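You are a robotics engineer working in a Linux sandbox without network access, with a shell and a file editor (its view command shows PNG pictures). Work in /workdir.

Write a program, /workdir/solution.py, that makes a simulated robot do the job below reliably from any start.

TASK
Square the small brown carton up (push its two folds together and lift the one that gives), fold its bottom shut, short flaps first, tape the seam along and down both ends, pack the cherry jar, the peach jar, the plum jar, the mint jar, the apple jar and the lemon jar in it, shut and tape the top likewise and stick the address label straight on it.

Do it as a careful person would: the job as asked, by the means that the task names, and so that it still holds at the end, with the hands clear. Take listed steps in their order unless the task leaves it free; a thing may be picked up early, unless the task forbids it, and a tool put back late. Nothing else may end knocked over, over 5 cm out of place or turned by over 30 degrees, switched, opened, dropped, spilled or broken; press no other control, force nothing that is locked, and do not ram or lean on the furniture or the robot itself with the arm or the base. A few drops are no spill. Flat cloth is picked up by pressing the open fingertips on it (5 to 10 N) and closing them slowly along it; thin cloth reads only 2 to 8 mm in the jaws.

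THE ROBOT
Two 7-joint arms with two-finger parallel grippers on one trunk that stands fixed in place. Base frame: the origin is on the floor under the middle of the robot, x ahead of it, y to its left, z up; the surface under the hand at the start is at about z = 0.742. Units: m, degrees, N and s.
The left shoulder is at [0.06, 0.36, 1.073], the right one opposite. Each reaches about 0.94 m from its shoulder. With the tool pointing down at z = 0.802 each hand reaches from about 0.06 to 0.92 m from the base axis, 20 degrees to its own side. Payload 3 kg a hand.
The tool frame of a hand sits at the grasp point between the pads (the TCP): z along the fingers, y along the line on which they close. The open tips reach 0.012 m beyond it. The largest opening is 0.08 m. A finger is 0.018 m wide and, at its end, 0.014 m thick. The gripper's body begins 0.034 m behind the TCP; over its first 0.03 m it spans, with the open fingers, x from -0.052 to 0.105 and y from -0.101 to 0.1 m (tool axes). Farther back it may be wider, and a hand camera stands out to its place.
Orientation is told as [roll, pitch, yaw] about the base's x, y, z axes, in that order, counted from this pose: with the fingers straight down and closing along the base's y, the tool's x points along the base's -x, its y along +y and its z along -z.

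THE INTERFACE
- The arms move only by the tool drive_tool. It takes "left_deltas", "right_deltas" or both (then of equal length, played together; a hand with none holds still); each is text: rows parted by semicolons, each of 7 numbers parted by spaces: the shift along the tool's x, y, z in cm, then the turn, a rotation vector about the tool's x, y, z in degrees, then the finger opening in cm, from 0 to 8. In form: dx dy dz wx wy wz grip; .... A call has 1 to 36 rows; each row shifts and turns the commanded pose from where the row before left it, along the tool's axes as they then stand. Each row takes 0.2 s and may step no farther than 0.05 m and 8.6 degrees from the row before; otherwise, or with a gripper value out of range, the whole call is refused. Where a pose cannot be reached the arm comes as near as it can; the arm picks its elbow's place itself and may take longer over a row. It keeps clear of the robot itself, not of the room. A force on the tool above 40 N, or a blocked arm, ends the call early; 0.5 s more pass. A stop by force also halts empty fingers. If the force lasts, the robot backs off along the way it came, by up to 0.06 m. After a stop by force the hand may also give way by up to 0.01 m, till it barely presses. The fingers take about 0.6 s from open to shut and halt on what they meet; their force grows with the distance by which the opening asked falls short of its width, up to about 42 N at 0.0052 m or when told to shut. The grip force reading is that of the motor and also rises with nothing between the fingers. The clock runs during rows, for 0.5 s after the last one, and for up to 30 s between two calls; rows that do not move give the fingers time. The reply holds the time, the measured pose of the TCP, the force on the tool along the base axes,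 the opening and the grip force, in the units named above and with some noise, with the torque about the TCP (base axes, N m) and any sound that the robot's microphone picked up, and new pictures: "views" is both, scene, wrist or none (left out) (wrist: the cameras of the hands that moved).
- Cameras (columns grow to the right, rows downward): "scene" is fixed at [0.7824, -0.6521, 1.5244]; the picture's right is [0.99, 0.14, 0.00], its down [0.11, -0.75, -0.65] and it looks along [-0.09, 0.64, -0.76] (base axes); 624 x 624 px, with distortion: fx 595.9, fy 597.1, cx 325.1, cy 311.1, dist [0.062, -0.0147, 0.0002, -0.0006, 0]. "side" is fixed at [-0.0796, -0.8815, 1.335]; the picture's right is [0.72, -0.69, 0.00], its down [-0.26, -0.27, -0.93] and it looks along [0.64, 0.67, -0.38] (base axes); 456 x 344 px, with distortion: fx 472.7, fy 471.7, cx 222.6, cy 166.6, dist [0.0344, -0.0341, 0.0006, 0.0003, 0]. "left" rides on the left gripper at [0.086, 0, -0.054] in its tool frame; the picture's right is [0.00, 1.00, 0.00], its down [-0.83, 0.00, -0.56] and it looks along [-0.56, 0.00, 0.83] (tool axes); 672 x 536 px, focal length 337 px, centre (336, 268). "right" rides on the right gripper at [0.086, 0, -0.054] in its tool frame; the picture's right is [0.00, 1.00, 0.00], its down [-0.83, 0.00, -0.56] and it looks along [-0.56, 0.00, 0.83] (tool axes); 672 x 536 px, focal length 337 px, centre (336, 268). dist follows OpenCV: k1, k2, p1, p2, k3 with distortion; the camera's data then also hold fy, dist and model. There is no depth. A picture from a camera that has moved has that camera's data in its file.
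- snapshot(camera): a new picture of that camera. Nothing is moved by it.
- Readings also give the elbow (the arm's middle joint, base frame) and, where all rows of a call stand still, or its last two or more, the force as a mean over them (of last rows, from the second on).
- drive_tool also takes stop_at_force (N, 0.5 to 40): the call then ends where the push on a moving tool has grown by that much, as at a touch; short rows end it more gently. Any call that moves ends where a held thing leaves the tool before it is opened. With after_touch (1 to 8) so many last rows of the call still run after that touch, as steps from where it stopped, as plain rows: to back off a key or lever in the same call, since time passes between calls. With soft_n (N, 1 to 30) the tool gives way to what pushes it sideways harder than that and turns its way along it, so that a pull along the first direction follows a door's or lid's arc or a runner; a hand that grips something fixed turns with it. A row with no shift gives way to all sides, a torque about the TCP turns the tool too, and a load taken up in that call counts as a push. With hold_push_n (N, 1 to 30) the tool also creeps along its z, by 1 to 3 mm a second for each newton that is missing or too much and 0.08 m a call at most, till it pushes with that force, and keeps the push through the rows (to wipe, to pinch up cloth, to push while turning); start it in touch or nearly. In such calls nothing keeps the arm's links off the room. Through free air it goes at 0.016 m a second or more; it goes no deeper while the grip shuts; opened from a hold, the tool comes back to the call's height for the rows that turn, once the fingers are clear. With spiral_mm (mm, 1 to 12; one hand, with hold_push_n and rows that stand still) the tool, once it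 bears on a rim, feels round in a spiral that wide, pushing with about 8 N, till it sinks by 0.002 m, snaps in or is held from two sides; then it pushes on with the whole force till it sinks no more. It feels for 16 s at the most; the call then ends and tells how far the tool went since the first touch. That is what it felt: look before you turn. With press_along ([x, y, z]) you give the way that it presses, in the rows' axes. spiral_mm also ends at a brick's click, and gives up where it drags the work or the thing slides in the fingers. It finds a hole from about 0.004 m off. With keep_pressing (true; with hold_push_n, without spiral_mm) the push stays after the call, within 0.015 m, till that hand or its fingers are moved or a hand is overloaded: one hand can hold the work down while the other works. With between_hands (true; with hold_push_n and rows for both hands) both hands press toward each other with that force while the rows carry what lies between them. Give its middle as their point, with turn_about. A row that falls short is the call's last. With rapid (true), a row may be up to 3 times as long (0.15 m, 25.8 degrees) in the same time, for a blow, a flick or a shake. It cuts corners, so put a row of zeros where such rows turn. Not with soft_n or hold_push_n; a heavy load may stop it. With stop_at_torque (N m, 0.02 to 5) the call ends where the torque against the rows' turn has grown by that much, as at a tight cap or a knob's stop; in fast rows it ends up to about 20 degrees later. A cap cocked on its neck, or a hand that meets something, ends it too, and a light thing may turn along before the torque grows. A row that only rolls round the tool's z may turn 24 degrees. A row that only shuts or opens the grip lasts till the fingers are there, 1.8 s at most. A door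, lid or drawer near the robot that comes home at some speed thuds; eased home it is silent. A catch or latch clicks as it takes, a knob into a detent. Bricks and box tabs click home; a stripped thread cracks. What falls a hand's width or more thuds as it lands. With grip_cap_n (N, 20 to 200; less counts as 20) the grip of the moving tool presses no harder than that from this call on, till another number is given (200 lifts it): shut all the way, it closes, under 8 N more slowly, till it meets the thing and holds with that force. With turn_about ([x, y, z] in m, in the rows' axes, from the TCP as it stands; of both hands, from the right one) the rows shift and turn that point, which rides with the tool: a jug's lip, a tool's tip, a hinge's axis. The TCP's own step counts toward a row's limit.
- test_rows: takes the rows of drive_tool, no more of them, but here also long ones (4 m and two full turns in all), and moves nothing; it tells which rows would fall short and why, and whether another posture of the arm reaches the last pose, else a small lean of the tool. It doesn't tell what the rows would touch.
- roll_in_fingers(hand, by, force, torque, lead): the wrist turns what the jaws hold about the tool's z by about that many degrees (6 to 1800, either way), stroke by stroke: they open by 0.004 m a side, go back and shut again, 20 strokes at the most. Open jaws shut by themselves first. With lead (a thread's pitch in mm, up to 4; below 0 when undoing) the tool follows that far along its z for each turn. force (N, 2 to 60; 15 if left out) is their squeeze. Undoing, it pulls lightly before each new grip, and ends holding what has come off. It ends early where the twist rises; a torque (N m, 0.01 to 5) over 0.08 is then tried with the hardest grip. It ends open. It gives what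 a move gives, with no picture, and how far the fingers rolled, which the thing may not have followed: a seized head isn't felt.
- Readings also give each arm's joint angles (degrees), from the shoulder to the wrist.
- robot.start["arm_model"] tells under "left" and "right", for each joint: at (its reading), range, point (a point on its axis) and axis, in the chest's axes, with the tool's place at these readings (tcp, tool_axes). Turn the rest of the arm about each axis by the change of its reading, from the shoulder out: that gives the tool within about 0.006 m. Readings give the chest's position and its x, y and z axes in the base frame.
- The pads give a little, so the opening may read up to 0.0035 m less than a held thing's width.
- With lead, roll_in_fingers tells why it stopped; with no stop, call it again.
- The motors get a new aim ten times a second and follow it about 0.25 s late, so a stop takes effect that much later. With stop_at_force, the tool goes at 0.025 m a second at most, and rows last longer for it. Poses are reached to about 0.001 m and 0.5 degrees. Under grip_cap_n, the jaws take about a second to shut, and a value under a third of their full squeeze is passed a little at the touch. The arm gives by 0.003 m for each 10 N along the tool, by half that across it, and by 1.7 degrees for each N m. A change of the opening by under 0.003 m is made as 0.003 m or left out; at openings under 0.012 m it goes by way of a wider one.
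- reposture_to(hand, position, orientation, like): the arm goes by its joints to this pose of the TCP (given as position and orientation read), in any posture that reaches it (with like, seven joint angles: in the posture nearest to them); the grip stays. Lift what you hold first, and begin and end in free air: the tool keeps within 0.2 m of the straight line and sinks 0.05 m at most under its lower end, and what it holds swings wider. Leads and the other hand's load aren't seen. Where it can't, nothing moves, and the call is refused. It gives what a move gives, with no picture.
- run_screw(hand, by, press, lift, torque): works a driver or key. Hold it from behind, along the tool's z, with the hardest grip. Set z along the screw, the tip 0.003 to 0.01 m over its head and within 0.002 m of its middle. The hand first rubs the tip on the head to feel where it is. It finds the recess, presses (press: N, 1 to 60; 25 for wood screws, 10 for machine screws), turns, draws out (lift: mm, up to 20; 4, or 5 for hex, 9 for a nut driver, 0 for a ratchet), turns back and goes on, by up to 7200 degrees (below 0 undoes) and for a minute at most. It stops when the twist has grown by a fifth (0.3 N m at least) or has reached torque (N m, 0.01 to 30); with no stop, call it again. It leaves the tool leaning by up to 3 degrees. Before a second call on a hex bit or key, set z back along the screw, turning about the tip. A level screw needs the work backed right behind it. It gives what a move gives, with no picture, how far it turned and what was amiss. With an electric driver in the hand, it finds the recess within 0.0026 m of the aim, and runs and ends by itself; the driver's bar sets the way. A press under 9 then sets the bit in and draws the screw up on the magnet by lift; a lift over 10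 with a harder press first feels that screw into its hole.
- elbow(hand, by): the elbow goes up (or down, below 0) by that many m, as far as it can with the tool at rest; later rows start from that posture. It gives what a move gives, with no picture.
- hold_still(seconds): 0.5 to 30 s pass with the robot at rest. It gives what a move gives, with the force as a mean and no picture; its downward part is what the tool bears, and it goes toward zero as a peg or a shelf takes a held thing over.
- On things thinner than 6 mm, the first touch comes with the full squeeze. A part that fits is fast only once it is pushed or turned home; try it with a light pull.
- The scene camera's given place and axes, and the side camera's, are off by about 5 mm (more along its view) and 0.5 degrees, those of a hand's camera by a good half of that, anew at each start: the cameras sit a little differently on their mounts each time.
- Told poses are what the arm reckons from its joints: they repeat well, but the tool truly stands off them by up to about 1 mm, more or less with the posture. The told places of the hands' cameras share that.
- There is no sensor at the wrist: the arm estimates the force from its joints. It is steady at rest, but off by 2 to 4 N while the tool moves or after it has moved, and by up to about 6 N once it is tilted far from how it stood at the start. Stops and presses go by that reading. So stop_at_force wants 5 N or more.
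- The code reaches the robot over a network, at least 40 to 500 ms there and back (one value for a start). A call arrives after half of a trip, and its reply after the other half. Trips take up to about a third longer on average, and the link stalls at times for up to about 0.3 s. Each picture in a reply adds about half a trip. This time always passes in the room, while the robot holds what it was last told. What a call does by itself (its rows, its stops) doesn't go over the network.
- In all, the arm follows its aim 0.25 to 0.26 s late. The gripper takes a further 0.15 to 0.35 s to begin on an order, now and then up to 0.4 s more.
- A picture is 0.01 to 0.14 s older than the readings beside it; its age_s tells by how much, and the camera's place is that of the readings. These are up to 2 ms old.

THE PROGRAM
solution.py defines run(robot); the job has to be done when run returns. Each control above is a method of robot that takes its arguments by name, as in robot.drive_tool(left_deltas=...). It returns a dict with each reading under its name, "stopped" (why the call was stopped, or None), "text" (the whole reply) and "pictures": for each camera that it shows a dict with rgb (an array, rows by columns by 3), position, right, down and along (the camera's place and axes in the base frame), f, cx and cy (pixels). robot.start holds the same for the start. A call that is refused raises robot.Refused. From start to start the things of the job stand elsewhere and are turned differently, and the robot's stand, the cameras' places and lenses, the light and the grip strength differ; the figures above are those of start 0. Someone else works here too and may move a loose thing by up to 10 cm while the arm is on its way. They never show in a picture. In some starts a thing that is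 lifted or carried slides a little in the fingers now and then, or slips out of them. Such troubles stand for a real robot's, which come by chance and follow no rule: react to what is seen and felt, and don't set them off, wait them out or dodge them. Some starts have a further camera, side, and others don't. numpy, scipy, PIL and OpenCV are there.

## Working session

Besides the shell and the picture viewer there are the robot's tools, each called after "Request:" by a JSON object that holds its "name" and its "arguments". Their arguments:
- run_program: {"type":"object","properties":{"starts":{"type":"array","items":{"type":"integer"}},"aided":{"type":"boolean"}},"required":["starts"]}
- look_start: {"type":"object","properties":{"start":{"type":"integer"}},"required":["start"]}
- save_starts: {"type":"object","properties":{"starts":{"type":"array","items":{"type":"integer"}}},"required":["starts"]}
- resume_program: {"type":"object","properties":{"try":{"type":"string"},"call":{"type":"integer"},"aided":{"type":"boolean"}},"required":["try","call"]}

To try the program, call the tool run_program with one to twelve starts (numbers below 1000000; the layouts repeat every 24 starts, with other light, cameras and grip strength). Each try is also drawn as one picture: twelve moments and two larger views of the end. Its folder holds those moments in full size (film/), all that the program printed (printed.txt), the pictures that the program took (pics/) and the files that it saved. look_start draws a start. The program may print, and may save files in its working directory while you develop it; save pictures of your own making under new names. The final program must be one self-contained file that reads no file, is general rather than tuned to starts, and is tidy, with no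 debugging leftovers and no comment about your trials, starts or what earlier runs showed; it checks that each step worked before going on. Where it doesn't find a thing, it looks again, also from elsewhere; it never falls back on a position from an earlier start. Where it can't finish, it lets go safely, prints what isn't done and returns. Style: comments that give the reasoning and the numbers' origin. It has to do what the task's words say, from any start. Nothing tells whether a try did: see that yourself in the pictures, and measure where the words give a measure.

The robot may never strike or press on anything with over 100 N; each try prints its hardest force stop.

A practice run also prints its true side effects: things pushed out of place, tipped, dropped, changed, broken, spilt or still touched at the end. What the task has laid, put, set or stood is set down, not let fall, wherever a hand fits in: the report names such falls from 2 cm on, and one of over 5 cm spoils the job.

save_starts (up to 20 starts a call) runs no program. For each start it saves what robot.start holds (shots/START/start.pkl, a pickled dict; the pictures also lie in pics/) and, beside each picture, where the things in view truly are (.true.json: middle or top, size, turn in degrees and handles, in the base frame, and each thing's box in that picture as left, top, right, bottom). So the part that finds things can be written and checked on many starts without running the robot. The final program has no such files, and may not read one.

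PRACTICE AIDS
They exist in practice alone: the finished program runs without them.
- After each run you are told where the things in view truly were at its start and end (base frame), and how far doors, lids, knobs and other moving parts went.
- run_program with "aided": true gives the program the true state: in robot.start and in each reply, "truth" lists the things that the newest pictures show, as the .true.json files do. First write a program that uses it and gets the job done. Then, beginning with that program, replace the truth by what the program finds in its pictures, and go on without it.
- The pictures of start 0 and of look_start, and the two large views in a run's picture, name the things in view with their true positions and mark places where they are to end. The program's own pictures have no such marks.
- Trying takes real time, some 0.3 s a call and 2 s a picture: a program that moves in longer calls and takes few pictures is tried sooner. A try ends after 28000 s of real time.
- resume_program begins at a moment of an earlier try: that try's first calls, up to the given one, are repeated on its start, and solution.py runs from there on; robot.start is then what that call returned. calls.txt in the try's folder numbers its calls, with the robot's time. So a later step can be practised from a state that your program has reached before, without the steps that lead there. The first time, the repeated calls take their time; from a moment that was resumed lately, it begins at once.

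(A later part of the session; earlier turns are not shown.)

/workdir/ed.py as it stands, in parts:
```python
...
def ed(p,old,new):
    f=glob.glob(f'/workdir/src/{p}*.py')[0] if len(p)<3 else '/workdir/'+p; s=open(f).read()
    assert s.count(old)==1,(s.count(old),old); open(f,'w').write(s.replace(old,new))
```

```bash
cd /workdir; sed -n 700,945p src/f_job.py; cat src/d_room.py
```

```text
        """Both hands lay the carton on its far end; then the left one lifts it upright by a flap."""
        arms, box, work = self.arms, self.box, self.work
        # The hands clamp it near the end that comes up, so that they stay high over the table.
        start, heading = box.at(-0.068, 0, -0.024), 10
        lying = vec(work.origin[0] + 0.07, work.origin[1], TABLE + HALF_L + CARD / 2 + 0.068)
        rim = FLAP + WALL_H - 0.023  # from the clamp to the open flaps' edges

        def clamp(*stages, **options):
            arms.both(lambda hand: [clamp_pose(hand, *stage) for stage in stages], **options)

        for hand, like in (("left", (15, 25, 0, 125, 120, 70, -160)), ("right", (-10, 45, 20, 90, 65, 85, -130))):
            arms.repose(hand, clamp_pose(hand, start + 0.15 * Z, box.heading, 0, -0.04), like)
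        clamp((start, box.heading, 0, -0.025), (start, box.heading, 0, -0.008), step=0.025)
        clamp((start, box.heading, 0, 0.005), step=0.003, wait=2)  # about 9 N
        arc = []
        for roll in np.linspace(0, 90, 13):
            place = start + (lying - start) * roll / 90
            place[2] = TABLE + 0.02 + (lying[2] - TABLE) * sin(roll) + rim * cos(roll)
            arc.append((place, box.heading + (heading - box.heading) * roll / 90, roll, 0.005))
        clamp(*arc, step=0.02)
        clamp((lying, heading, 90, 0.005), step=0.005, wait=2)
        clamp((lying, heading, 90, -0.006), step=0.004)
        clamp((lying + 0.02 * Z, heading, 90, -0.03), (lying + 0.12 * Z, heading, 90, -0.05))
        self.withdraw("right")

        def carrying(place, yaw, roll, grip=0):
            return Pose(place, turn(Z, yaw) @ down(180, 0, roll - 90), grip)

        ahead = turn(Z, heading)
        pinch = carrying(lying + ahead @ vec(0.022 - rim, HALF_W, -0.058), heading, 0, 4)
        arms.repose("left", Pose((0.48, work.origin[1] + 0.18, 1.08), down(-90), 4))
        arms.repose("left", pinch + ahead @ vec(-0.08, 0.02, 0.12), (50, 32, 0, 135, -120, 85, -14))
        arms.go("left", pinch - 0.05 * ahead[:, 0], pinch, step=0.02, wait=1)
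        self.pinch_flap("left")
        stand, arc = work.at(0.01, HALF_W, FLAP - 0.022), []
        for roll in np.linspace(0, 90, 13):
            place = pinch.place + (stand - pinch.place) * roll / 90
            place[2] = TABLE + 0.025 + (pinch.place[2] - TABLE) * cos(roll) + (stand[2] - TABLE) * sin(roll)
            arc.append(carrying(place, heading + (work.heading - heading) * roll / 90, roll))
        arms.go("left", *arc, step=0.02)
        arms.go("left", carrying(stand, work.heading, 90), step=0.006, wait=2)
        arms.set_grip("left", 3)
        arms.shift("left", 0.1 * Z)
        self.box = work

    # ------------------------------------------------------------ packing

    def pack(self):
        self.room.carton = self.box
        for name, slot in zip(JAR_TINTS, SLOTS):
            hand = self.hand_for(name)
            self.get_in(name, slot)
            self.shove_carton(hand, 0)
        self.flank()
        views = []
        for pair in self.side_views("not all the jars are seen to stand in the carton"):
            views += pair
            self.spread = self.find_box(pair, self.spread) or self.spread
            lids = gather_lids(views, self.box.origin[:2], 0.13, TABLE + 1.5 * CARD + JAR_H)
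            if sum(self.room.in_carton(lid_place(group)) for group in lids) >= len(SLOTS):
                self.room.carton = None
                return

    def get_in(self, name, slot):
        for _ in range(5):
            with suppress(Cramped):
                if self.carry(name, self.pack_jar, *slot):
                    return
                continue
            try:  # it was moved to where only a leaning hand gets it,
                self.carry(name, self.set_aside)
            except Cramped:  # or under a flap, so the carton gives way by a flap's width
                self.shove_carton(self.hand_for(name), -FLAP * SIDE[self.hand_for(name)])
        raise Trouble(f"the {name} jar does not get into the carton")

    def shove_carton(self, hand, offset):
        """Draws the open carton sideways by the inside of a long wall, till it stands that far left of its place."""
        arms, box = self.arms, self.box
        way, yaw = offset - self.work.local(box.origin)[1], box.heading + SLOTS[0][2]
        if abs(way) < 0.025:
            return
        # In line with its balance point it does not turn. It weighs about as much as half a jar.
        a = sum(a for a, _ in self.packed) / (len(self.packed) + 0.5)
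        wall = box.at(a, 0, -0.005) + np.sign(way) * box.axes @ vec(-0.006, HALF_W - 0.019, 0)  # the fingers' corner
        shift = way * self.work.left
        path = box.at(0, 0, -0.005), wall, wall + shift, box.at(0, 0, 0.01) + shift, box.at(0, 0, 0.11) + shift
        arms.go(hand, arms.aim[hand].raised_to(TRANSIT).opened(0))
        self.swing_to(hand, box.at(0, 0, 0.11), yaw, 0)
        arms.go(hand, *[upright_grip(place, yaw, 0, 0) for place in path], step=0.008)
        self.box = Frame(*(box.origin + shift)[:2], box.heading, box.origin[2])
        self.flank()
        self.spread = self.look_at_box(self.spread)
        self.room.carton = self.box

    def pack_jar(self, hand, name, a, n, yaw, lean, push):
        arms, side = self.arms, SIDE[hand]
        self.take_jar(hand, name, [PACK_GRIP], [lean])
        del self.room.jars[name]
        box = self.box
        yaw += box.heading

        def at(a, n, h, grip=0):
            return upright_grip(box.at(a, n, h), yaw, lean, grip)

        # The jar comes in from the side, between the short flaps. At the ends the floor is two cards thick.
        low = TABLE + (2 * CARD if a else CARD) + JAR_H + PACK_GRIP - UPRIGHT
        arms.go(hand, arms.aim[hand].raised_to(TRANSIT), step=0.03)
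        self.swing_to(hand, box.at(0.9 * a, 0.17 * side, 0.11), yaw, lean)
        arms.go(hand, at(0.9 * a, n, 0.11), at(a, n, 0.06), wait=1)
        arms.go(hand, at(a, n, low + 0.006), step=0.012, wait=1)
        arms.go(hand, at(a, n, low), step=0.003, wait=2)
        if not self.holds_jar(hand):
            raise Slipped(name)
        arms.set_grip(hand, 5.4)
        arms.shift(hand, 0.025 * Z, step=0.012)
        if push:
            arms.go(hand, at(a, n - 0.045 * push, low + 0.025), at(a, n - 0.045 * push, low), step=0.012, wait=1)
            arms.go(hand, at(a, 0.0115 * push, low), step=0.005, wait=2)
            arms.go(hand, at(a, 0.005 * push, low), at(a, 0.005 * push, low + 0.03), step=0.015)
        self.packed.append(vec(a, 0.048 * push if push else n))
        arms.go(hand, at(0.8 * a, 0, 0.11, JAR_OPEN))

    # ------------------------------------------------------------ the label

    def take_label(self):
        arms, room = self.arms, self.room
        for shift in (0, -0.04, 0.02, -0.02):
            label = room.label
            arms.repose("right", Pose(label.at(shift - 0.07, 0, 0.17), label.down(), 8))
            label, _, share = locate(arms.look("right"), label_outline, whiteness, LABEL_Z, label.pose, 0.12, 21)
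            if share < 0.6:
                continue
            room.label = label
            # Its near end sticks out of the feeder. It is pinched a little above its plane, so as not to lever it.
            # Without a slant the wrist would not bend far enough for a feeder that is turned to the left.
            slant = np.clip(label.heading - bearing("right", label.origin) - 5, 0, 20)
            pinch = label_pose(label.at(LABEL_BITE - LABEL_L / 2, 0, 0.004), label.heading, slant, 3)
            arms.repose("right", pinch - 0.06 * label.along + 0.12 * Z, (-70, 70, 63, 122, -150, 36, 0))
            arms.go("right", pinch - 0.04 * label.along, pinch, step=0.02, wait=1)
            arms.set_grip("right", 1.4)
            arms.set_grip("right", 0, grip_cap_n=25)
            arms.shift("right", 0.02 * Z, step=0.005)
            arms.shift("right", 0.04 * Z + 0.01 * label.along, step=0.008)
            arms.shift("right", 0.07 * Z + 0.01 * label.along, step=0.015)
            return slant
        raise Trouble("the label is not to be seen")

    def lay_label(self, slant):
        arms, box, free = self.arms, self.box, LABEL_L - LABEL_BITE

        def laying(h, back=0.0, grip=0):
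            """The label hangs at 46 degrees. Its far end lands first, and the hand sinks round that end."""
            chord = free - np.interp(h, [0.018, 0.05], [0.0025, 0.0005])
            a = LABEL_L / 2 - np.sqrt(chord ** 2 - min(h, 0.07) ** 2)
            return label_pose(box.at(a - back, LABEL_N, CARD / 2 + h), box.heading, slant, grip)

        arms.go("right", laying(0.13), laying(0.09), step=0.03, wait=2)
        arms.go("right", *map(laying, (0.07, 0.06, 0.05, 0.04, 0.03, 0.024, 0.019)), step=0.006, wait=1)
        # The glue holds on to the lower finger, which is therefore drawn out slowly, along the label.
        arms.set_grip("right", 1.2)
        arms.go("right", laying(0.019, 0.035, 1.2), step=0.004, wait=1)
        arms.go("right", label_pose(box.at(-0.12, LABEL_N, 0.14), box.heading, slant, 1.2))

    def dab_label(self):
        """From the middle outward, with about 10 N. Rubbing would drag the carton along."""
        arms, box = self.arms, self.box

        def dabbing(a, h, grip):
            return Pose(box.at(a, LABEL_N, CARD / 2 + TIP + h), box.down(), grip)

        heights = (0.012, *np.arange(0.005, -0.004, -CREEP), -0.003, -0.003, 0.012, 0.012)
        arms.repose("right", dabbing(0, 0.15, 0))
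        for grip in (0, 4):
            arms.go("right", dabbing(0, 0.02, grip), wait=2)
            arms.go("right", *[dabbing(0.016 * place, h, grip) for place in (0, 1, 2, 3, -1, -2, -3) for h in heights])
        arms.shift("right", 0.1 * Z)

    def stick_label(self):
        """A label that is not on the carton afterwards may have stayed on its feeder, and is looked for there."""
        for _ in range(3):
            self.withdraw("left")
            with suppress(Slipped):
                self.lay_label(self.take_label())
                self.dab_label()
            self.arms.go("right", self.arms.aim["right"].raised_to(0.98).opened(8))
            self.flank()
            self.look_at_box((90, 90))
            label, _, share = locate(self.arms.look(*HANDS), label_outline, whiteness, UPRIGHT + CARD / 2,
                                     (*self.box.at(0, LABEL_N)[:2], self.box.heading), 0.04, 21)
            if share > 0.5:
                self.withdraw(*HANDS)
                if abs(label.heading - self.box.heading) > 5:
                    raise Trouble("the label does not lie straight")
                return
        raise Trouble("the label does not get onto the carton")

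    # ------------------------------------------------------------ all of it

    def steps(self):
        return [("find the things", self.survey),
                ("square the carton up", self.square_up),
                ("stand it bottom up", self.stand_bottom_up),
                ("spread the long bottom flaps", lambda: self.splay(11)),  # the pinching has bent them
                ("fold the bottom shut", lambda: self.fold_shut(112)),
                ("tape the bottom", self.tape),
                ("turn the carton over", self.turn_over),
                ("spread the long top flaps", lambda: self.splay(0)),
                ("pack the jars", self.pack),
                ("fold the top shut", lambda: self.fold_shut(106)),  # the jars stop the short flaps sooner
                ("tape the top", self.tape),
                ("stick the label on", self.stick_label)]

    def let_go(self):
        """Lays the gun back, lowers whatever else is held till it bears on something, and takes the hands away."""
        arms, failures = self.arms, (Trouble, self.arms.robot.Refused)
        for hand in HANDS:
            arms.aim[hand] = arms.reading(hand).opened(arms.aim[hand].grip)
        with suppress(*failures):
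            if self.hold and arms.opening("left") > GUN_HANDLE / 2:
                arms.shift("left", -0.1 * arms.aim["left"].axes @ self.hold.roller, step=0.005)  # 2 cm off the carton
                self.put_gun_back()
        holding = [hand for hand in HANDS if arms.aim[hand].grip == 0 and arms.opening(hand) > 0.0015]
        with suppress(*failures):
            if holding:
                drop = min(arms.aim[hand].place[2] for hand in holding) - TABLE - 0.03
                arms.together({hand: [arms.aim[hand] - drop * Z] for hand in holding}, step=0.01, stop_at_force=6)
        for hand in HANDS:
            with suppress(*failures):
                arms.set_grip(hand, min(100 * arms.opening(hand) + 1.2, 8))
                arms.go(hand, arms.aim[hand].raised_to(1.05), step=0.015)


def run(robot):
    job = Job(robot)
    steps = job.steps()
    for index, (name, step) in enumerate(steps):
        try:
            step()
        except (Trouble, robot.Refused) as trouble:
            job.let_go()
            print(f"Stopped: {trouble}. Not done: {'; '.join(name for name, _ in steps[index:])}.")
            return
    print("The carton is packed, taped and labelled.")


# ---------------------------------------------------------------- what stands where

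TRANSIT = TABLE + 0.19  # the TCP's height on its way: above the upright carton's open flaps
JAR_OPEN = 6.4          # 9 mm to spare on each side of a jar
PARK_GRIP = -0.008      # the TCP over the lid when a jar is set aside,
PACK_GRIP = 0.004       # and when it is packed: the hand's body must stay above the carton's rim
PARKING = (PARK_GRIP, PACK_GRIP), sorted(range(-44, 45, 4), key=abs)  # the heights and leans open to the former
TWISTS = np.arange(-105, 196, 7.5)  # the hand's yaws against its arm that the last joint allows


def outside(points, frame, *ranges):
    """The distance of points from a rectangle (ranges of a and n) or a box (also of h) in a frame."""
    local = frame.local(points)[..., :len(ranges)]
    low, high = np.transpose(ranges)
    return norm(np.maximum(0, np.maximum(low - local, local - high)))


def upright_grip(place, yaw, lean, grip):
    """Leaning about the line on which the fingers close keeps the pads upright on a jar."""
    return Pose(place, turn(Z, yaw) @ down(pitch=-lean), grip)


class Room:
    """The things on the table as last seen, and the room that they leave for the hands."""

    def __init__(self):
        self.jars = {}      # the middles of the lids, for the jars that are yet to be packed
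        self.gun = self.label = self.leaflet = None
        self.carton = None  # while it stands open, with its long flaps spread
        self.front = self.right = self.wall = None

    def roofs(self):
        """What a jar can stand under: the label's free end and the spread flaps, whose last 15 mm give way."""
        roofs = [(self.label, (-LABEL_L / 2, 0), (-LABEL_W / 2, LABEL_W / 2), 0.001)]
        return roofs + [(self.carton, (-HALF_L, HALF_L), (-0.14, 0.14), 0.01)] * bool(self.carton)

    def clearance(self, points, but=(), floor=-1.0):
        """The least distance from points to all that stands there. Roofs count as solid down to floor below them."""
        blocks = [(self.gun, (-0.06, 0.06), (-0.012, 0.012), (-1, 0.018)),
                  (self.gun, (0.06, 0.25), (-0.05, 0.08), (-1, 0.028)),
                  (self.label, (-0.033, 0.086), (-0.06, 0.06), (-1, 0))]  # its feeder
        blocks += [(self.carton, (-0.11, 0.11), (-0.08, 0.08), (-1, FLAP))] * bool(self.carton)
        blocks += [(*roof, (floor, top)) for *roof, top in self.roofs()]
        a, n, h = self.leaflet.local(points).T
        ahead = np.maximum(LEAFLET_SLOPE * h - a, 0) / np.hypot(1, LEAFLET_SLOPE)
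        gaps = [self.wall - points[:, 1], np.hypot(ahead, np.maximum(abs(n) - LEAFLET_HALF, 0))]
        gaps += [outside(points, *block) for block in blocks]
        gaps += [np.hypot(np.maximum(norm((points - lid)[:, :2]) - JAR_R, 0), np.maximum(points[:, 2] - lid[2], 0))
                 for name, lid in self.jars.items() if name not in but]
        return np.min(gaps)

    def room_for(self, pose, but=(), floor=-1.0):
        return self.clearance(pose.world(np.vstack(hand_parts(pose.grip))), but, floor)

    def in_carton(self, place):
        return bool(self.carton) and outside(place, self.carton, (-HALF_L, HALF_L), (-HALF_W, HALF_W)) == 0

    def room_on_way(self, name, lid, pose, way_out):
        """For a hand that comes down way_out from a jar, slides in round it, and leaves with it by the same way."""
        if any(outside(lid + way_out, *roof) < JAR_R + 0.002 for *roof, _ in self.roofs()):
            return 0.0
        gaps = [self.room_for(pose + way_out, [name])]
        for share in (0, 1 / 3, 2 / 3) if way_out.any() else ():
            jar = lid + circle(JAR_R, 12) + (share + 1 / 3) * way_out - 0.01 * Z
            gaps += [self.room_for(pose + share * way_out, [name], -0.012), self.clearance(jar, [name], -0.012)]
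        return min(gaps)

    def jar_grip(self, hand, name, lid, heights, leans, slide=0.0, twists=TWISTS):
        """The handiest way to stand round a jar, as (yaw, lean, height, way out), or None."""
        if self.in_carton(lid):  # it slipped in there: the hand fits in as it does for packing
            a, n, _ = self.carton.local(lid)
            yaw = self.carton.heading + (-50 if abs(a) < 0.02 else 0 if a > 0 else 180)
            return (yaw, leans[0], PACK_GRIP + CARD, 0 * Z) if abs(a) < 0.058 and abs(n) < 0.035 else None
        best, best_score = None, -np.inf
        for height, lean, twist in product(heights, leans, twists):
            # Beyond 12 mm more room is of no use; then the least twist and lean and the deepest grip win.
            cost = 2e-5 * abs(twist) + 1e-4 * abs(lean) + 0.2 * height
            if 0.012 - cost < best_score:
                continue
            yaw = bearing(hand, lid) - SIDE[hand] * twist
            pose, way_out = upright_grip(lid + height * Z, yaw, lean, JAR_OPEN), slide * turn(Z, yaw) @ X
            # Close to the robot a hand that leans would line up with its forearm, where the wrist is singular.
            singular = norm((pose.world(-0.21 * Z) - SHOULDER[hand])[:2]) < 0.45 + 0.004 * abs(lean)
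            spare = min(spare_reach(hand, each) for each in (pose, pose + way_out, pose.raised_to(TRANSIT) + way_out))
            if spare > 0.007 and not singular:
                free = min(self.room_on_way(name, lid, pose, way_out), spare / 2, 0.012)
                if free > 0.003 and free - cost > best_score:
                    best, best_score = (yaw, lean, height, way_out), free - cost
        return best

    def any_grip(self, hand, name, heights, leans):
        """From under a roof a jar is drawn out level."""
        grips = (self.jar_grip(hand, name, self.jars[name], heights, leans, slide)
                 for slide in (0, 0.02, -0.02, 0.04, -0.04, 0.06, -0.06))
        return next(filter(None, grips), None)

    def notice_jars(self, views, middle, reach, ignore=lambda place: False):
        """Takes the jars' places from new pictures, also of those that were moved. Returns the names seen."""
        seen, strays = {}, []
        for group in gather_lids(views, middle, reach):
            place = lid_place(group)
            known = [name for name, lid in self.jars.items() if norm(lid - place) < 0.015]
            if known:
                seen[known[0]] = place
            elif not ignore(place):
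                strays.append(group)
        missing = [name for name in self.jars if name not in seen]
        for name, group in name_jars(strays, missing, self.jars).items():
            if norm(lid_place(group) - self.jars[name]) < 0.13:  # things are moved by 0.1 m at most
                seen[name] = lid_place(group)
        self.jars.update(seen)
        return list(seen)
```

```bash
cd /workdir; ls runs | tail -20; ls runs/097*; cat runs/097*/log.txt | cut -c1-160 | head -80
```

```text
089_start132
089_start133
089_start134
089_start135
089_start136
089_start137
089_start138
089_start139
089_start140
089_start141
089_start142
089_start143
090_start116
091_start116
092_start109
093_start109
094_start133
095_start109
096_start109
097_start109
calls.txt
film
film.png
hist.pkl
log.txt
pics
printed.txt
solution.py
resumed from 083_start109 8
254 withdraw:974  |r 0.658,-0.102,0.985 lag 0.2,-0.6,0.1 F -1,-1,-1 g79.9/0 q23,22,0,101,-0,56,-87 
255 withdraw:976 RP |r 0.519,-0.361,1.070 lag -0.5,-0.6,-0.2 F -2,1,-1 g79.9/0 q1,-15,-1,136,-0,59,0 
== N 0.21783894114976324
256 shove_carton:1729  |l 0.568,0.143,0.984 lag -0.4,0.3,-0.1 F 0,0,-1 g0.0/34 q16,7,7,124,-1,50,-46 
257 swing_to:1224  |l 0.612,0.020,0.944 lag 0.8,0.4,-0.1 F -1,1,1 g0.0/34 q27,25,6,103,-3,52,3 
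258 shove_carton:1731  |l 0.553,0.163,0.829 lag 0.2,-0.9,-0.2 F -0,-0,2 g0.0/34 q17,21,4,131,-3,28,-6 
259 shove_carton:1731  |l 0.575,0.119,0.944 lag 0.0,-0.2,-0.7 F 0,1,-1 g0.0/34 q22,13,4,122,-1,45,-5 
260 flank:982 RP |l 0.529,0.252,0.995 lag 0.4,0.6,0.4 F 0,-0,-1 g0.0/34 q13,-6,-0,137,-0,48,-57 
261 flank:982 RP |r 0.622,-0.012,0.994 lag -0.2,0.6,-0.1 F -2,-2,0 g79.9/0 q30,24,2,98,-1,59,-78 
262 side_views:1079  |l 0.532,0.242,0.984 lag 0.2,0.1,-0.3 F -0,1,0 g79.9/0 q14,-4,0,137,-0,47,-56 |r 0.619,-0.003,0.985 lag -0.1,-0.0,0.2 F -2,-1,-0 g79.9/0 q3
  LOC find_box:1068 top_outline 0.5765 0.1148 18.1 [-80.4 -85.6  -0.8] share 0.75
      TRUTH box 0.5785 0.1145 0.7890 psi 18.3 age 5 ctn [0.602, 0.041, 0.789] y-162.0 t90 lewa 90 frbo 90 leto -1 frto -81 bawa 90 bato -82 rito 1
== STEP
266 withdraw:974  |r 0.619,-0.003,0.985 lag -0.1,-0.0,0.2 F -2,-1,-0 g79.9/0 q31,24,2,98,-1,58,-76 
267 withdraw:976 RP |r 0.520,-0.266,1.070 lag -0.1,-0.5,0.1 F 0,1,-0 g79.9/0 q11,-13,0,134,0,60,12 
268 take_jar:1229  |l 0.532,0.242,0.984 lag 0.2,0.1,-0.2 F -0,0,-0 g63.7/0 q14,-4,0,137,-0,47,-56 
269 take_jar:1229  |l 0.532,0.242,0.984 lag 0.2,0.1,-0.2 F -1,0,-0 g63.7/0 q14,-4,0,137,-0,47,-56 
270 shove_carton:1729  |l 0.532,0.242,0.984 lag 0.2,0.1,-0.2 F -0,0,-0 g0.0/0 q14,-4,0,137,-0,47,-56 
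271 swing_to:1224  |l 0.577,0.115,0.945 lag 0.3,-0.3,0.2 F -0,1,0 g0.0/0 q21,13,5,121,-2,46,-5 
272 shove_carton:1731  |l 0.615,0.010,0.834 lag -0.2,0.3,-0.9 F 0,-0,0 g0.0/0 q28,37,5,103,-5,41,3 
273 shove_carton:1731  |l 0.600,0.043,0.945 lag 0.0,0.8,0.1 F 0,0,-1 g0.0/0 q25,21,6,109,-3,50,0 
274 flank:982 RP |l 0.556,0.176,0.994 lag -0.1,0.3,-0.1 F 0,-0,-1 g0.0/0 q18,2,2,128,0,50,-51 
275 flank:982 RP |r 0.644,-0.090,0.995 lag 0.2,0.3,0.3 F -2,-1,1 g79.9/0 q23,20,2,102,-1,57,-83 
276 side_views:1079  |l 0.560,0.166,0.984 lag 0.2,-0.2,-0.2 F 0,1,-1 g79.5/0 q18,4,3,127,-0,49,-51 |r 0.641,-0.081,0.985 lag 0.1,-0.2,0.3 F -1,-1,0 g79.9/0 q24,
  LOC find_box:1068 top_outline 0.5986 0.0465 18.4 [-80.  -85.4  -0.7] share 0.73
      TRUTH box 0.6005 0.0460 0.7890 psi 18.5 age 3 ctn [0.625, -0.027, 0.789] y-162.0 t90 lewa 90 leto -1 babo 90 frto -81 bawa 90 riwa 90 bato -82 rito 1
280 withdraw:974  |r 0.641,-0.081,0.985 lag 0.0,-0.2,0.3 F -0,-1,0 g79.9/0 q24,21,2,103,-1,56,-82 
281 withdraw:976 RP |r 0.520,-0.265,1.070 lag -0.1,-0.2,-0.3 F -1,-1,-0 g79.9/0 q12,-13,-0,134,0,59,12 
282 take_jar:1229  |l 0.560,0.166,0.984 lag 0.2,-0.2,-0.3 F -0,1,-0 g63.7/0 q18,4,3,127,-0,49,-51 
283 swing_to:1224  |l 0.628,0.334,0.932 lag 0.9,0.0,-0.3 F -1,-0,-0 g63.7/0 q11,14,-9,122,3,44,-2 
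284 take_jar:1238  |l 0.628,0.335,0.858 lag 0.5,0.4,0.4 F -1,0,-1 g63.7/0 q13,22,-10,123,7,35,-5 
  JARS plu 0.6,0.6 pea 0.2,0.8 che 0.6,0.8
286 take_jar:1255  |l 0.627,0.335,0.931 lag -0.1,0.4,-0.6 F 0,-0,-1 g63.7/0 q14,14,-11,123,4,44,-3 
287 swing_to:1224  |l 0.590,0.243,0.932 lag 0.6,0.0,0.2 F -0,0,-1 g63.7/0 q30,11,-17,128,5,42,102 
288 take_jar:1238  |l 0.590,0.243,0.858 lag 0.3,0.1,-0.1 F -0,1,-0 g63.7/0 q28,20,-15,129,9,32,98 
  JARS pea -1.2,-0.0
290 take_jar:1255  |l 0.590,0.243,0.931 lag 0.6,0.4,-0.6 F 0,1,-1 g63.7/0 q30,11,-17,128,5,42,102 
291 swing_to:1224  |l 0.590,0.243,0.932 lag 0.5,0.6,-0.2 F 0,1,-1 g63.7/0 q29,11,-17,128,5,42,102 
292 take_jar:1238  |l 0.590,0.243,0.938 lag 0.4,0.4,0.3 F 0,-0,-1 g63.7/0 q30,10,-17,128,4,43,102 
  JARS pea -0.7,-0.1 che -0.5,0.6
294 take_jar:1255  |l 0.590,0.243,0.938 lag 0.4,0.4,0.2 F 0,-0,-1 g63.7/0 q30,10,-17,128,4,43,102 
295 swing_to:1224  |l 0.589,0.243,0.932 lag -0.0,0.1,-0.2 F 0,0,-0 g63.7/0 q30,10,-17,128,5,42,102 
296 take_jar:1238  |l 0.589,0.243,0.858 lag 0.1,0.1,-0.3 F 1,1,-1 g63.7/0 q28,19,-15,129,9,32,98 
  JARS pea -1.2,-0.2
298 take_jar:1255  |l 0.589,0.243,0.931 lag 0.9,0.8,-0.7 F 0,0,-0 g63.7/0 q29,10,-17,128,5,42,102 
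299 swing_to:1224  |l 0.589,0.243,0.932 lag 0.9,0.9,-0.4 F 0,0,-0 g63.7/0 q29,10,-17,128,5,42,102 
300 take_jar:1238  |l 0.589,0.243,0.938 lag 0.6,0.6,0.1 F -0,0,-1 g63.7/0 q29,10,-17,128,4,43,102 
  JARS pea -1.0,-0.1 che -0.8,0.3
302 take_jar:1255  |l 0.589,0.243,0.938 lag 0.6,0.5,0.1 F -0,0,-1 g63.7/0 q29,10,-17,128,4,43,102 
303 swing_to:1224  |l 0.588,0.242,0.932 lag 0.1,-0.4,0.0 F 0,0,1 g63.7/0 q29,10,-17,128,4,42,102 
304 take_jar:1238  |l 0.589,0.242,0.857 lag 0.6,0.2,-0.8 F 0,0,-1 g63.7/0 q30,20,-17,129,10,32,98 
  JARS pea -1.1,-0.2
306 take_jar:1255  |l 0.589,0.243,0.932 lag 0.4,0.8,-0.1 F -1,-0,-2 g63.7/0 q32,10,-19,128,5,42,101 
307 swing_to:1224  |l 0.589,0.243,0.931 lag 0.4,0.8,-0.5 F -1,-0,-1 g63.7/0 q32,10,-19,128,5,42,101 
308 take_jar:1238  |l 0.589,0.243,0.938 lag 1.0,0.5,-0.2 F 0,0,-1 g63.7/0 q32,10,-19,128,5,43,102 
  JARS pea -0.9,0.1 che -0.5,0.7
310 take_jar:1255  |l 0.589,0.243,0.938 lag 0.9,0.6,-0.3 F 0,0,-1 g63.7/0 q32,10,-19,128,5,43,102 
311 swing_to:1224  |l 0.589,0.243,0.932 lag 0.6,0.1,-0.4 F 0,-0,0 g63.7/0 q32,11,-19,128,5,42,101 
312 take_jar:1238  |l 0.589,0.243,0.858 lag 0.5,0.2,-0.5 F -1,-1,-1 g63.7/0 q30,20,-17,129,10,32,98 
  JARS pea -1.0,0.1
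314 take_jar:1255  |l 0.589,0.243,0.932 lag 0.4,0.3,0.0 F -0,1,-1 g63.7/0 q31,10,-19,128,5,42,101 
315 take_jar:1229  |l 0.589,0.243,0.932 lag 0.3,0.1,0.1 F -0,1,-1 g63.7/0 q31,10,-19,128,5,42,101 
316 swing_to:1224  |l 0.589,0.243,0.931 lag 0.3,-0.1,-0.5 F -0,-1,-1 g63.7/0 q24,10,-15,130,28,41,80 
317 take_jar:1238  |l 0.589,0.243,0.858 lag 0.9,0.2,-0.1 F -1,-0,-1 g63.7/0 q23,19,-12,129,37,34,73 
  JARS pea -1.2,0.1 che -0.8,0.8
319 take_jar:1244  |l 0.589,0.243,0.789 lag 0.9,-0.1,-0.5 F 0,0,-1 g63.7/0 q20,28,-7,127,44,28,66 
320 take_jar:1245  |l 0.589,0.243,0.790 lag 0.9,-0.1,-0.4 F 0,0,-1 g45.5/44 q20,28,-8,127,44,28,66 
321 take_jar:1248  |l 0.588,0.243,0.809 lag 0.2,-0.2,-0.5 F 0,-1,-3 g45.5/44 q20,26,-9,128,42,29,68 
322 set_down:1278  |l 0.588,0.243,0.912 lag 0.2,-0.1,-0.8 F 0,0,-2 g45.5/44 q24,12,-14,130,30,39,79 
323 swing_to:1224  |l 0.639,0.263,0.912 lag 0.2,0.4,-0.3 F 0,0,-2 g45.5/44 q20,19,-14,119,30,45,73 
324 set_down:1281  |l 0.639,0.263,0.800 lag 0.5,-0.1,0.1 F -0,0,-2 g45.5/44 q19,33,-11,117,40,35,64 
325 set_down:1282  |l 0.639,0.263,0.790 lag 0.4,0.4,-0.2 F -0,0,-2 g45.5/44 q18,34,-11,116,41,34,63 
326 set_down:1283  |l 0.639,0.263,0.790 lag 0.4,0.4,-0.2 F -0,-0,-1 g63.7/0 q18,34,-11,116,41,34,63 
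327 set_down:1284  |l 0.639,0.263,0.790 lag 0.4,0.4,-0.3 F -0,-0,-1 g63.7/0 q18,34,-11,116,41,34,63 
328 set_aside:1267  |l 0.639,0.264,0.931 lag 0.2,1.0,-0.7 F 0,1,-2 g63.7/0 q22,17,-16,119,29,47,74 
329 take_jar:1229  |l 0.639,0.263,0.932 lag 0.3,0.8,-0.2 F -0,1,-2 g63.7/0 q22,17,-16,119,29,47,74 
330 swing_to:1224  |l 0.640,0.263,0.932 lag 0.8,0.4,0.2 F -1,0,-0 g63.7/0 q28,18,-20,118,8,45,77 
331 take_jar:1238  |l 0.639,0.264,0.858 lag 0.4,1.3,-0.1 F -0,1,-0 g63.7/0 q26,26,-17,119,12,37,74 
  JARS che -0.9,1.1
```

```bash
cd /workdir; cat src/a_base.py; cat src/c_arms.py
```

```text
"""Squares up a flat carton, tapes it, packs six jars in it, shuts it and labels it.

Units are metres and degrees, finger openings in moves are in cm. All is found with the two hand
cameras; contact is felt as lag, the distance by which a compliant arm stays behind its aim.
"""
import warnings
from contextlib import suppress
from functools import partial
from itertools import product

import cv2
import numpy as np
from scipy.optimize import least_squares, linear_sum_assignment
from scipy.spatial.transform import Rotation

warnings.filterwarnings("ignore")  # gimbal lock of level hands, means over hidden pixels

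X, Y, Z = np.eye(3)
HANDS = ("left", "right")
SIDE = {"left": 1, "right": -1}
TABLE = 0.742  # height of the work surface, from the robot's description
TIP = 0.012    # the fingertips reach this far beyond the TCP

# Sizes of the things, as they measure in the pictures.
HALF_L, HALF_W = 0.107, 0.0765  # from the carton's middle to the middle of its walls
WALL_H, FLAP, CARD = 0.09, 0.076, 0.003
JAR_R, JAR_H = 0.023, 0.056
LID_RING = 0.0146               # radius of the coloured ring on a lid
LABEL_L, LABEL_W = 0.114, 0.076
LABEL_Z = TABLE + 0.075         # the label lies on top of its feeder


class Trouble(Exception):
    """A step did not work."""


class Slipped(Trouble):
    """A held thing left the fingers."""


class Jolted(Trouble):
    """The force on a hand stopped the arms."""


class Cramped(Trouble):
    """The hand does not get at a jar."""


def other(hand):
    return HANDS[hand == "left"]


def vec(*values):
    return np.array(values, float)


def sin(angle):
    return np.sin(np.radians(angle))


def cos(angle):
    return np.cos(np.radians(angle))


def norm(v):
    return np.linalg.norm(v, axis=-1)


def turn(axis, angle):
    return Rotation.from_rotvec(np.asarray(axis, float) / norm(axis) * np.radians(angle)).as_matrix()


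DOWN = np.diag([-1.0, 1.0, -1.0])  # the tool's axes at orientation [0, 0, 0]


def down(yaw=0.0, roll=0.0, pitch=0.0):
    """Fingers down and turned by yaw, then leant about the base's x (roll) and y (pitch)."""
    return turn(Y, pitch) @ turn(X, roll) @ turn(Z, yaw) @ DOWN


def box_corners(xs, ys, zs):
    return np.array([(x, y, z) for x in xs for y in ys for z in zs], float)


class Frame:
    """A level frame: a runs along the heading, n to its left, h up."""

    def __init__(self, x, y, heading, z):
        self.origin, self.heading = vec(x, y, z), heading
        self.axes = turn(Z, heading)
        self.along, self.left = self.axes[:, 0], self.axes[:, 1]

    def at(self, a, n, h=0.0):
        return self.origin + self.axes @ vec(a, n, h)

    def world(self, points):
        return self.origin + points @ self.axes.T

    def local(self, points):
        return (points - self.origin) @ self.axes

    def down(self, yaw=0.0, roll=0.0, pitch=0.0):
        return self.axes @ down(yaw, roll, pitch)

    @property
    def pose(self):
        return vec(*self.origin[:2], self.heading)


# ---------------------------------------------------------------- moving

SHOULDER = {"left": vec(0.06, 0.36, 1.073), "right": vec(0.06, -0.36, 1.073)}
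CREEP = 0.002  # a row's step onto something stiff: a touch at 3 cm/s already jolts the arm with 40 N


class Pose:
    """Where a hand is to be: the TCP's place, the tool's axes and the finger opening."""

    def __init__(self, place, axes, grip):
        self.place, self.axes, self.grip = np.array(place, float), axes, grip

    def __add__(self, shift):
        return Pose(self.place + shift, self.axes, self.grip)

    def __sub__(self, shift):
        return self + -shift

    def opened(self, grip):
        return Pose(self.place, self.axes, grip)

    def raised_to(self, z):
        return self + Z * max(z - self.place[2], 0)

    def turned(self, rotation, pivot):
        return Pose(pivot + rotation @ (self.place - pivot), rotation @ self.axes, self.grip)

    def world(self, points):
        return self.place + points @ self.axes.T


def point_at(place, point, axes, grip):
    """The pose that brings a point which rides with the tool to a place."""
    return Pose(place - axes @ point, axes, grip)


def touching(place, normal, axes, grip):
    """The pose in which the fingertips' nearest corners just touch a plane at a place."""
    half = grip / 200
    corners = box_corners((-0.009, 0.009), (-half - 0.014, -half, half, half + 0.014), (TIP,)) @ axes.T
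    heights = corners @ normal
    nearest = np.average(corners, 0, np.exp((heights.min() - heights) / 0.002))
    return Pose(place - nearest - normal * (heights.min() - nearest @ normal), axes, grip)


def hand_parts(grip):
    """The hand as convex parts in tool axes, from the robot's description and its pictures."""
    xs, half = (-0.009, 0.009), grip / 200
    finger = np.vstack([box_corners(xs, (half, half + 0.014), (TIP, 0)),
                        box_corners(xs, (half, half + 0.013, half + 0.026), (-0.02, -0.034))])
    boxes = [((-0.031, 0.031), (-0.05, 0.05), (-0.1, -0.034)), ((-0.022, 0.022), (-0.101, 0.101), (-0.1, -0.034)),
             ((-0.052, -0.028), (-0.016, 0.016), (-0.077, -0.04)),   # a lump opposite the camera
             ((0.079, 0.105), (-0.013, 0.013), (-0.075, -0.049)),    # the camera
             ((0.03, 0.08), (-0.01, 0.01), (-0.085, -0.07)),         # its bracket
             ((-0.045, 0.045), (-0.045, 0.045), (-0.25, -0.1))]      # the wrist
    return [finger, finger * (1, -1, 1)] + [
        box_corners(*(np.linspace(low, high, int((high - low) / 0.02) + 2) for low, high in box)) for box in boxes]


def spare_reach(hand, pose):
    """By the arm's model the wrist lies 0.21 m behind the TCP and 0.088 m aside, up to 0.719 m from the shoulder."""
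    way = (pose.world(-0.21 * Z) - SHOULDER[hand]) @ pose.axes
    return 0.719 - np.hypot(way[2], norm(way[:2]) - 0.088)


def bearing(hand, place):
    away = place - SHOULDER[hand]
    return np.degrees(np.arctan2(away[1], away[0]))


def yaw_of(hand, pose):
    """The yaw of a hand that points about down, within the turn that its last joint allows (-209 to 119)."""
    yaw, middle = np.degrees(np.arctan2(-pose.axes[0, 1], pose.axes[1, 1])), bearing(hand, pose.place) - 45 * SIDE[hand]
    return middle + (yaw - middle + 180) % 360 - 180


class Arms:
    """Drives the hands through poses. Rows chain from the aim, not from the reading, so a push is kept up."""

    def __init__(self, robot):
        self.robot, self.reply = robot, robot.start
        self.aim = {hand: self.reading(hand) for hand in HANDS}
        self.mounts = {hand: np.zeros(6) for hand in HANDS}
        self.sounds = ""

    def reading(self, hand):
        axes = Rotation.from_euler("xyz", self.reply[hand + "_orientation"], degrees=True).as_matrix() @ DOWN
        return Pose(self.reply[hand + "_position"], axes, min(100 * self.opening(hand), 8))

    def opening(self, hand):
        return max(self.reply[hand + "_opening"], 0)

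    def lag(self, hand, point=np.zeros(3)):
        """How far a point of the tool stays from its aim: about 0.5 mm for each newton."""
        return self.reading(hand).world(point) - self.aim[hand].world(point)

    def note(self, reply, hands, expected_stop=False):
        self.reply = reply
        self.sounds += " ".join(line for line in reply["text"].split("\n") if "heard" in line)
        failed = reply["stopped"] or next((line for line in reply["text"].split("\n") if "short by" in line), None)
        for hand in HANDS if reply["stopped"] else hands if failed else ():  # a stop also drops the other hand's aim
            self.aim[hand] = self.reading(hand).opened(self.aim[hand].grip)
        if failed and not (expected_stop and reply["stopped"]):
            raise (Slipped if "left the tool" in failed else Jolted if "force" in failed else Trouble)(failed)

    def go(self, hand, *poses, **options):
        self.together({hand: poses}, **options)

    def both(self, poses_of, **options):
        self.together({hand: poses_of(hand) for hand in HANDS}, **options)

    def together(self, ways, step=0.04, swing=8.0, wait=0, **options):
        """Straight from pose to pose, at most step and swing a row, then wait rows at rest."""
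        stops = {hand: [self.aim[hand]] for hand in ways}
        for goals in zip(*ways.values()):
            legs = [(hand, stops[hand][-1], goal) for hand, goal in zip(ways, goals)]
            turns = [Rotation.from_matrix(start.axes.T @ goal.axes) for _, start, goal in legs]
            count = max(1, *(norm(goal.place - start.place) / step for _, start, goal in legs),
                        *(np.degrees(rotation.magnitude()) / swing for rotation in turns))
            for share in np.linspace(0, 1, int(np.ceil(count - 1e-6)) + 1)[1:]:
                for (hand, start, goal), rotation in zip(legs, turns):
                    axes = start.axes @ Rotation.from_rotvec(rotation.as_rotvec() * share).as_matrix()
                    stops[hand].append(Pose(start.place + (goal.place - start.place) * share, axes, goal.grip))
        stops = {hand: poses + poses[-1:] * wait for hand, poses in stops.items()}
        for first in range(0, len(next(iter(stops.values()))) - 1, 36):
            rows = {}
            for hand, poses in stops.items():
                part = poses[first:first + 37]
                rows[hand + "_deltas"] = "; ".join(map(self.row, part, part[1:]))
                self.aim[hand] = part[-1]
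            self.note(self.robot.drive_tool(**rows, **options), ways, "stop_at_force" in options)
            if self.reply["stopped"]:
                break

    @staticmethod
    def row(start, goal):
        rotation = Rotation.from_matrix(start.axes.T @ goal.axes).as_rotvec(degrees=True)
        shift = 100 * (goal.place - start.place) @ start.axes
        return " ".join(f"{value:.4f}" for value in (*shift, *rotation, goal.grip))

    def shift(self, hand, by, **options):
        self.go(hand, self.aim[hand] + by, **options)

    def creep(self, hand, *poses, **options):
        """Slowly onto something stiff. If the touch stops the arms even so, both take up their aims once more."""
        holding = self.aim[other(hand)]
        try:
            self.go(hand, *poses, step=CREEP, wait=2, **options)
        except Jolted:
            self.go(other(hand), holding, step=CREEP)
            self.go(hand, *poses, step=CREEP / 2, wait=2, **options)

    def press(self, hand, direction, lag, point=np.zeros(3)):
        """Moves on till a point of the tool lags by that much. Returns the way to the touch and the aim's whole way."""
        free, width, gone, behind, touches = self.lag(hand, point), self.opening(hand), 0, 0, []
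        while behind < lag - 0.0004 and len(touches) < 4:  # what gives way to four pushes would only slide off
            if gone > 0.03:
                raise Trouble("nothing is felt where the carton should be")
            gone += lag - behind
            self.creep(hand, self.aim[hand] + direction * (lag - behind))
            behind = (free - self.lag(hand, point)) @ direction
            if self.aim[hand].grip == 0 and self.opening(hand) > width + 0.0002:
                behind = lag  # what the fingers hold begins to turn in them and so takes no more
            touches += [gone - behind] * int(behind > 0.0018)  # less may be the joints' friction
        return touches[0], gone

    def set_grip(self, hand, grip, **options):
        self.creep(hand, self.aim[hand].opened(grip), **options)

    def repose(self, hand, pose, like=None):
        """Through free air by the joints, into the posture nearest to like; else elbow up."""
        if like is None:
            heading = -SIDE[hand] * bearing(hand, pose.place)
            like = (heading, 15, 0, 115, 0, 52, heading + SIDE[hand] * yaw_of(hand, pose))
        orientation = Rotation.from_matrix(pose.axes @ DOWN).as_euler("xyz", degrees=True)
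        self.note(self.robot.reposture_to(hand=hand, position=pose.place.tolist(), orientation=orientation.tolist(),
                                          like=[float(angle) for angle in like]), [hand])
        self.aim[hand] = pose.opened(self.aim[hand].grip)

    def view(self, hand, picture):
        """A picture with both hands and the other forearm blanked out."""
        margin, hiding = box_corners(*[(-0.004, 0.004)] * 3), []
        for each in HANDS:
            pose = self.reading(each)
            parts = hand_parts(pose.grip)[:5 if each == hand else None]  # the rest lies behind its own camera
            hiding += [pose.world((part[:, None] + margin).reshape(-1, 3)) for part in parts]
            if each != hand:
                joints = (pose.world(-0.21 * Z), self.reply[each + "_elbow"])
                hiding.append(np.vstack([joint + box_corners(*[(-0.07, 0.07)] * 3) for joint in joints]))
        return View(hand, picture, hiding, self.mounts[hand])

    def picture(self, hand):
        return self.robot.snapshot(camera=hand)["pictures"][hand]

    def look(self, *hands):
        return [self.view(hand, self.picture(hand)) for hand in hands]
```

```bash
cd /workdir; cat ed.py; python3 - <<'E'
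from ed import ed
ed('f',"if name in seen and hover < 0.1 and not moved:","if name in seen and hover < 0.15 and not moved:")
E
cat fk; time ./fk; grep -c TROUBLE /tmp/f.txt; tail -30 /tmp/f.txt | cut -c1-200
```

```text
"""ed(file_prefix, old, new): exact unique replace in src"""
import glob
def ed(p,old,new):
    f=glob.glob(f'/workdir/src/{p}*.py')[0] if len(p)<3 else '/workdir/'+p; s=open(f).read()
    assert s.count(old)==1,(s.count(old),old); open(f,'w').write(s.replace(old,new))
#!/bin/bash
# fk ARGS: fake.py on all layouts in two processes -> /tmp/f.txt
python3 fake.py "$@" 0 1 2 3 4 5 6 7 8 9 10 11 > /tmp/f1.txt 2>&1 & python3 fake.py "$@" 12 13 14 15 16 17 18 19 20 21 22 23 > /tmp/f2.txt 2>&1; wait; cat /tmp/f1.txt /tmp/f2.txt > /tmp/f.txt
0
  put_gun_back:1531 l llim 3 lenv 0 l[-10,43,6,113,7,8,-206]
  put_gun_back:1532 l llim 3 lenv 0 l[-10,43,6,113,7,8,-206]
  put_gun_back:1534 l llim 3 l[-10,19,6,116,7,29,-203]
  grip_gun:1482 l llim 3 l[-9,33,5,115,8,16,-205]
  grip_gun:1485 l llim 3 l[-9,41,6,113,8,11,-206]
  grip_gun:1486 l llim 3 lenv 0 l[-9,43,6,112,8,10,-206]
  grip_gun:1487 l llim 3 lenv 0 l[-10,43,6,112,8,9,-206]
  grip_gun:1488 l llim 3 lenv 0 l[-10,43,6,112,8,9,-206]
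  carry_gun:1506 l llim 3 l[-9,41,6,113,8,11,-206]
  carry_gun:1507 l llim 3 l[-9,19,5,115,7,30,-203]
  put_gun_back:1529 l REPOST llim 4 l[-8,18,3,116,8,29,-204]
  put_gun_back:1530 l llim 3 l[-10,40,6,114,8,10,-206]
  put_gun_back:1531 l llim 3 lenv 0 l[-10,43,6,113,7,8,-206]
  put_gun_back:1532 l llim 3 lenv 0 l[-10,43,6,113,7,8,-206]
  put_gun_back:1534 l llim 3 l[-10,19,6,116,7,29,-203]
LAYOUT 23 work [ 0.614  0.02  20.   ] flat [ 0.711  0.019 -0.061] wall 0.589 gun [0.669 0.365 9.715] label [ 0.76  -0.346 -0.187]
   parked ch 0.61,0.24>0.59,0.41 pe 0.73,0.26>0.59,0.48 pl 0.81,0.26>0.59,0.31 ap 0.73,-0.23>0.59,-0.23
  stand_bottom_up:1379 r arms 7 r[24,20,3,107,15,68,-3]
  pinch_flap:1396 r arms 7 r[24,20,3,107,15,68,-3]
  stand_bottom_up:1382 lr arms 6 l[42,2,-11,135,41,42,17] r[19,40,3,76,20,80,-7]
  grip_gun:1486 l lenv 0 l[2,43,-3,112,-4,9,-166]
  grip_gun:1487 l lenv 0 l[2,44,-3,111,-4,8,-166]
  grip_gun:1488 l lenv 0 l[2,44,-3,111,-4,8,-166]
  put_gun_back:1531 l lenv 0 l[2,43,-3,113,-5,8,-165]
  put_gun_back:1532 l lenv 0 l[2,43,-3,113,-5,8,-165]
  grip_gun:1486 l lenv 0 l[2,43,-3,112,-4,9,-166]
  grip_gun:1487 l lenv 0 l[2,44,-3,111,-4,8,-166]
  grip_gun:1488 l lenv 0 l[2,44,-3,111,-4,8,-166]
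  put_gun_back:1531 l lenv 0 l[2,43,-3,113,-5,8,-165]
  put_gun_back:1532 l lenv 0 l[2,43,-3,113,-5,8,-165]
real	3m51.127s
user	7m34.715s
sys	0m0.095s
```

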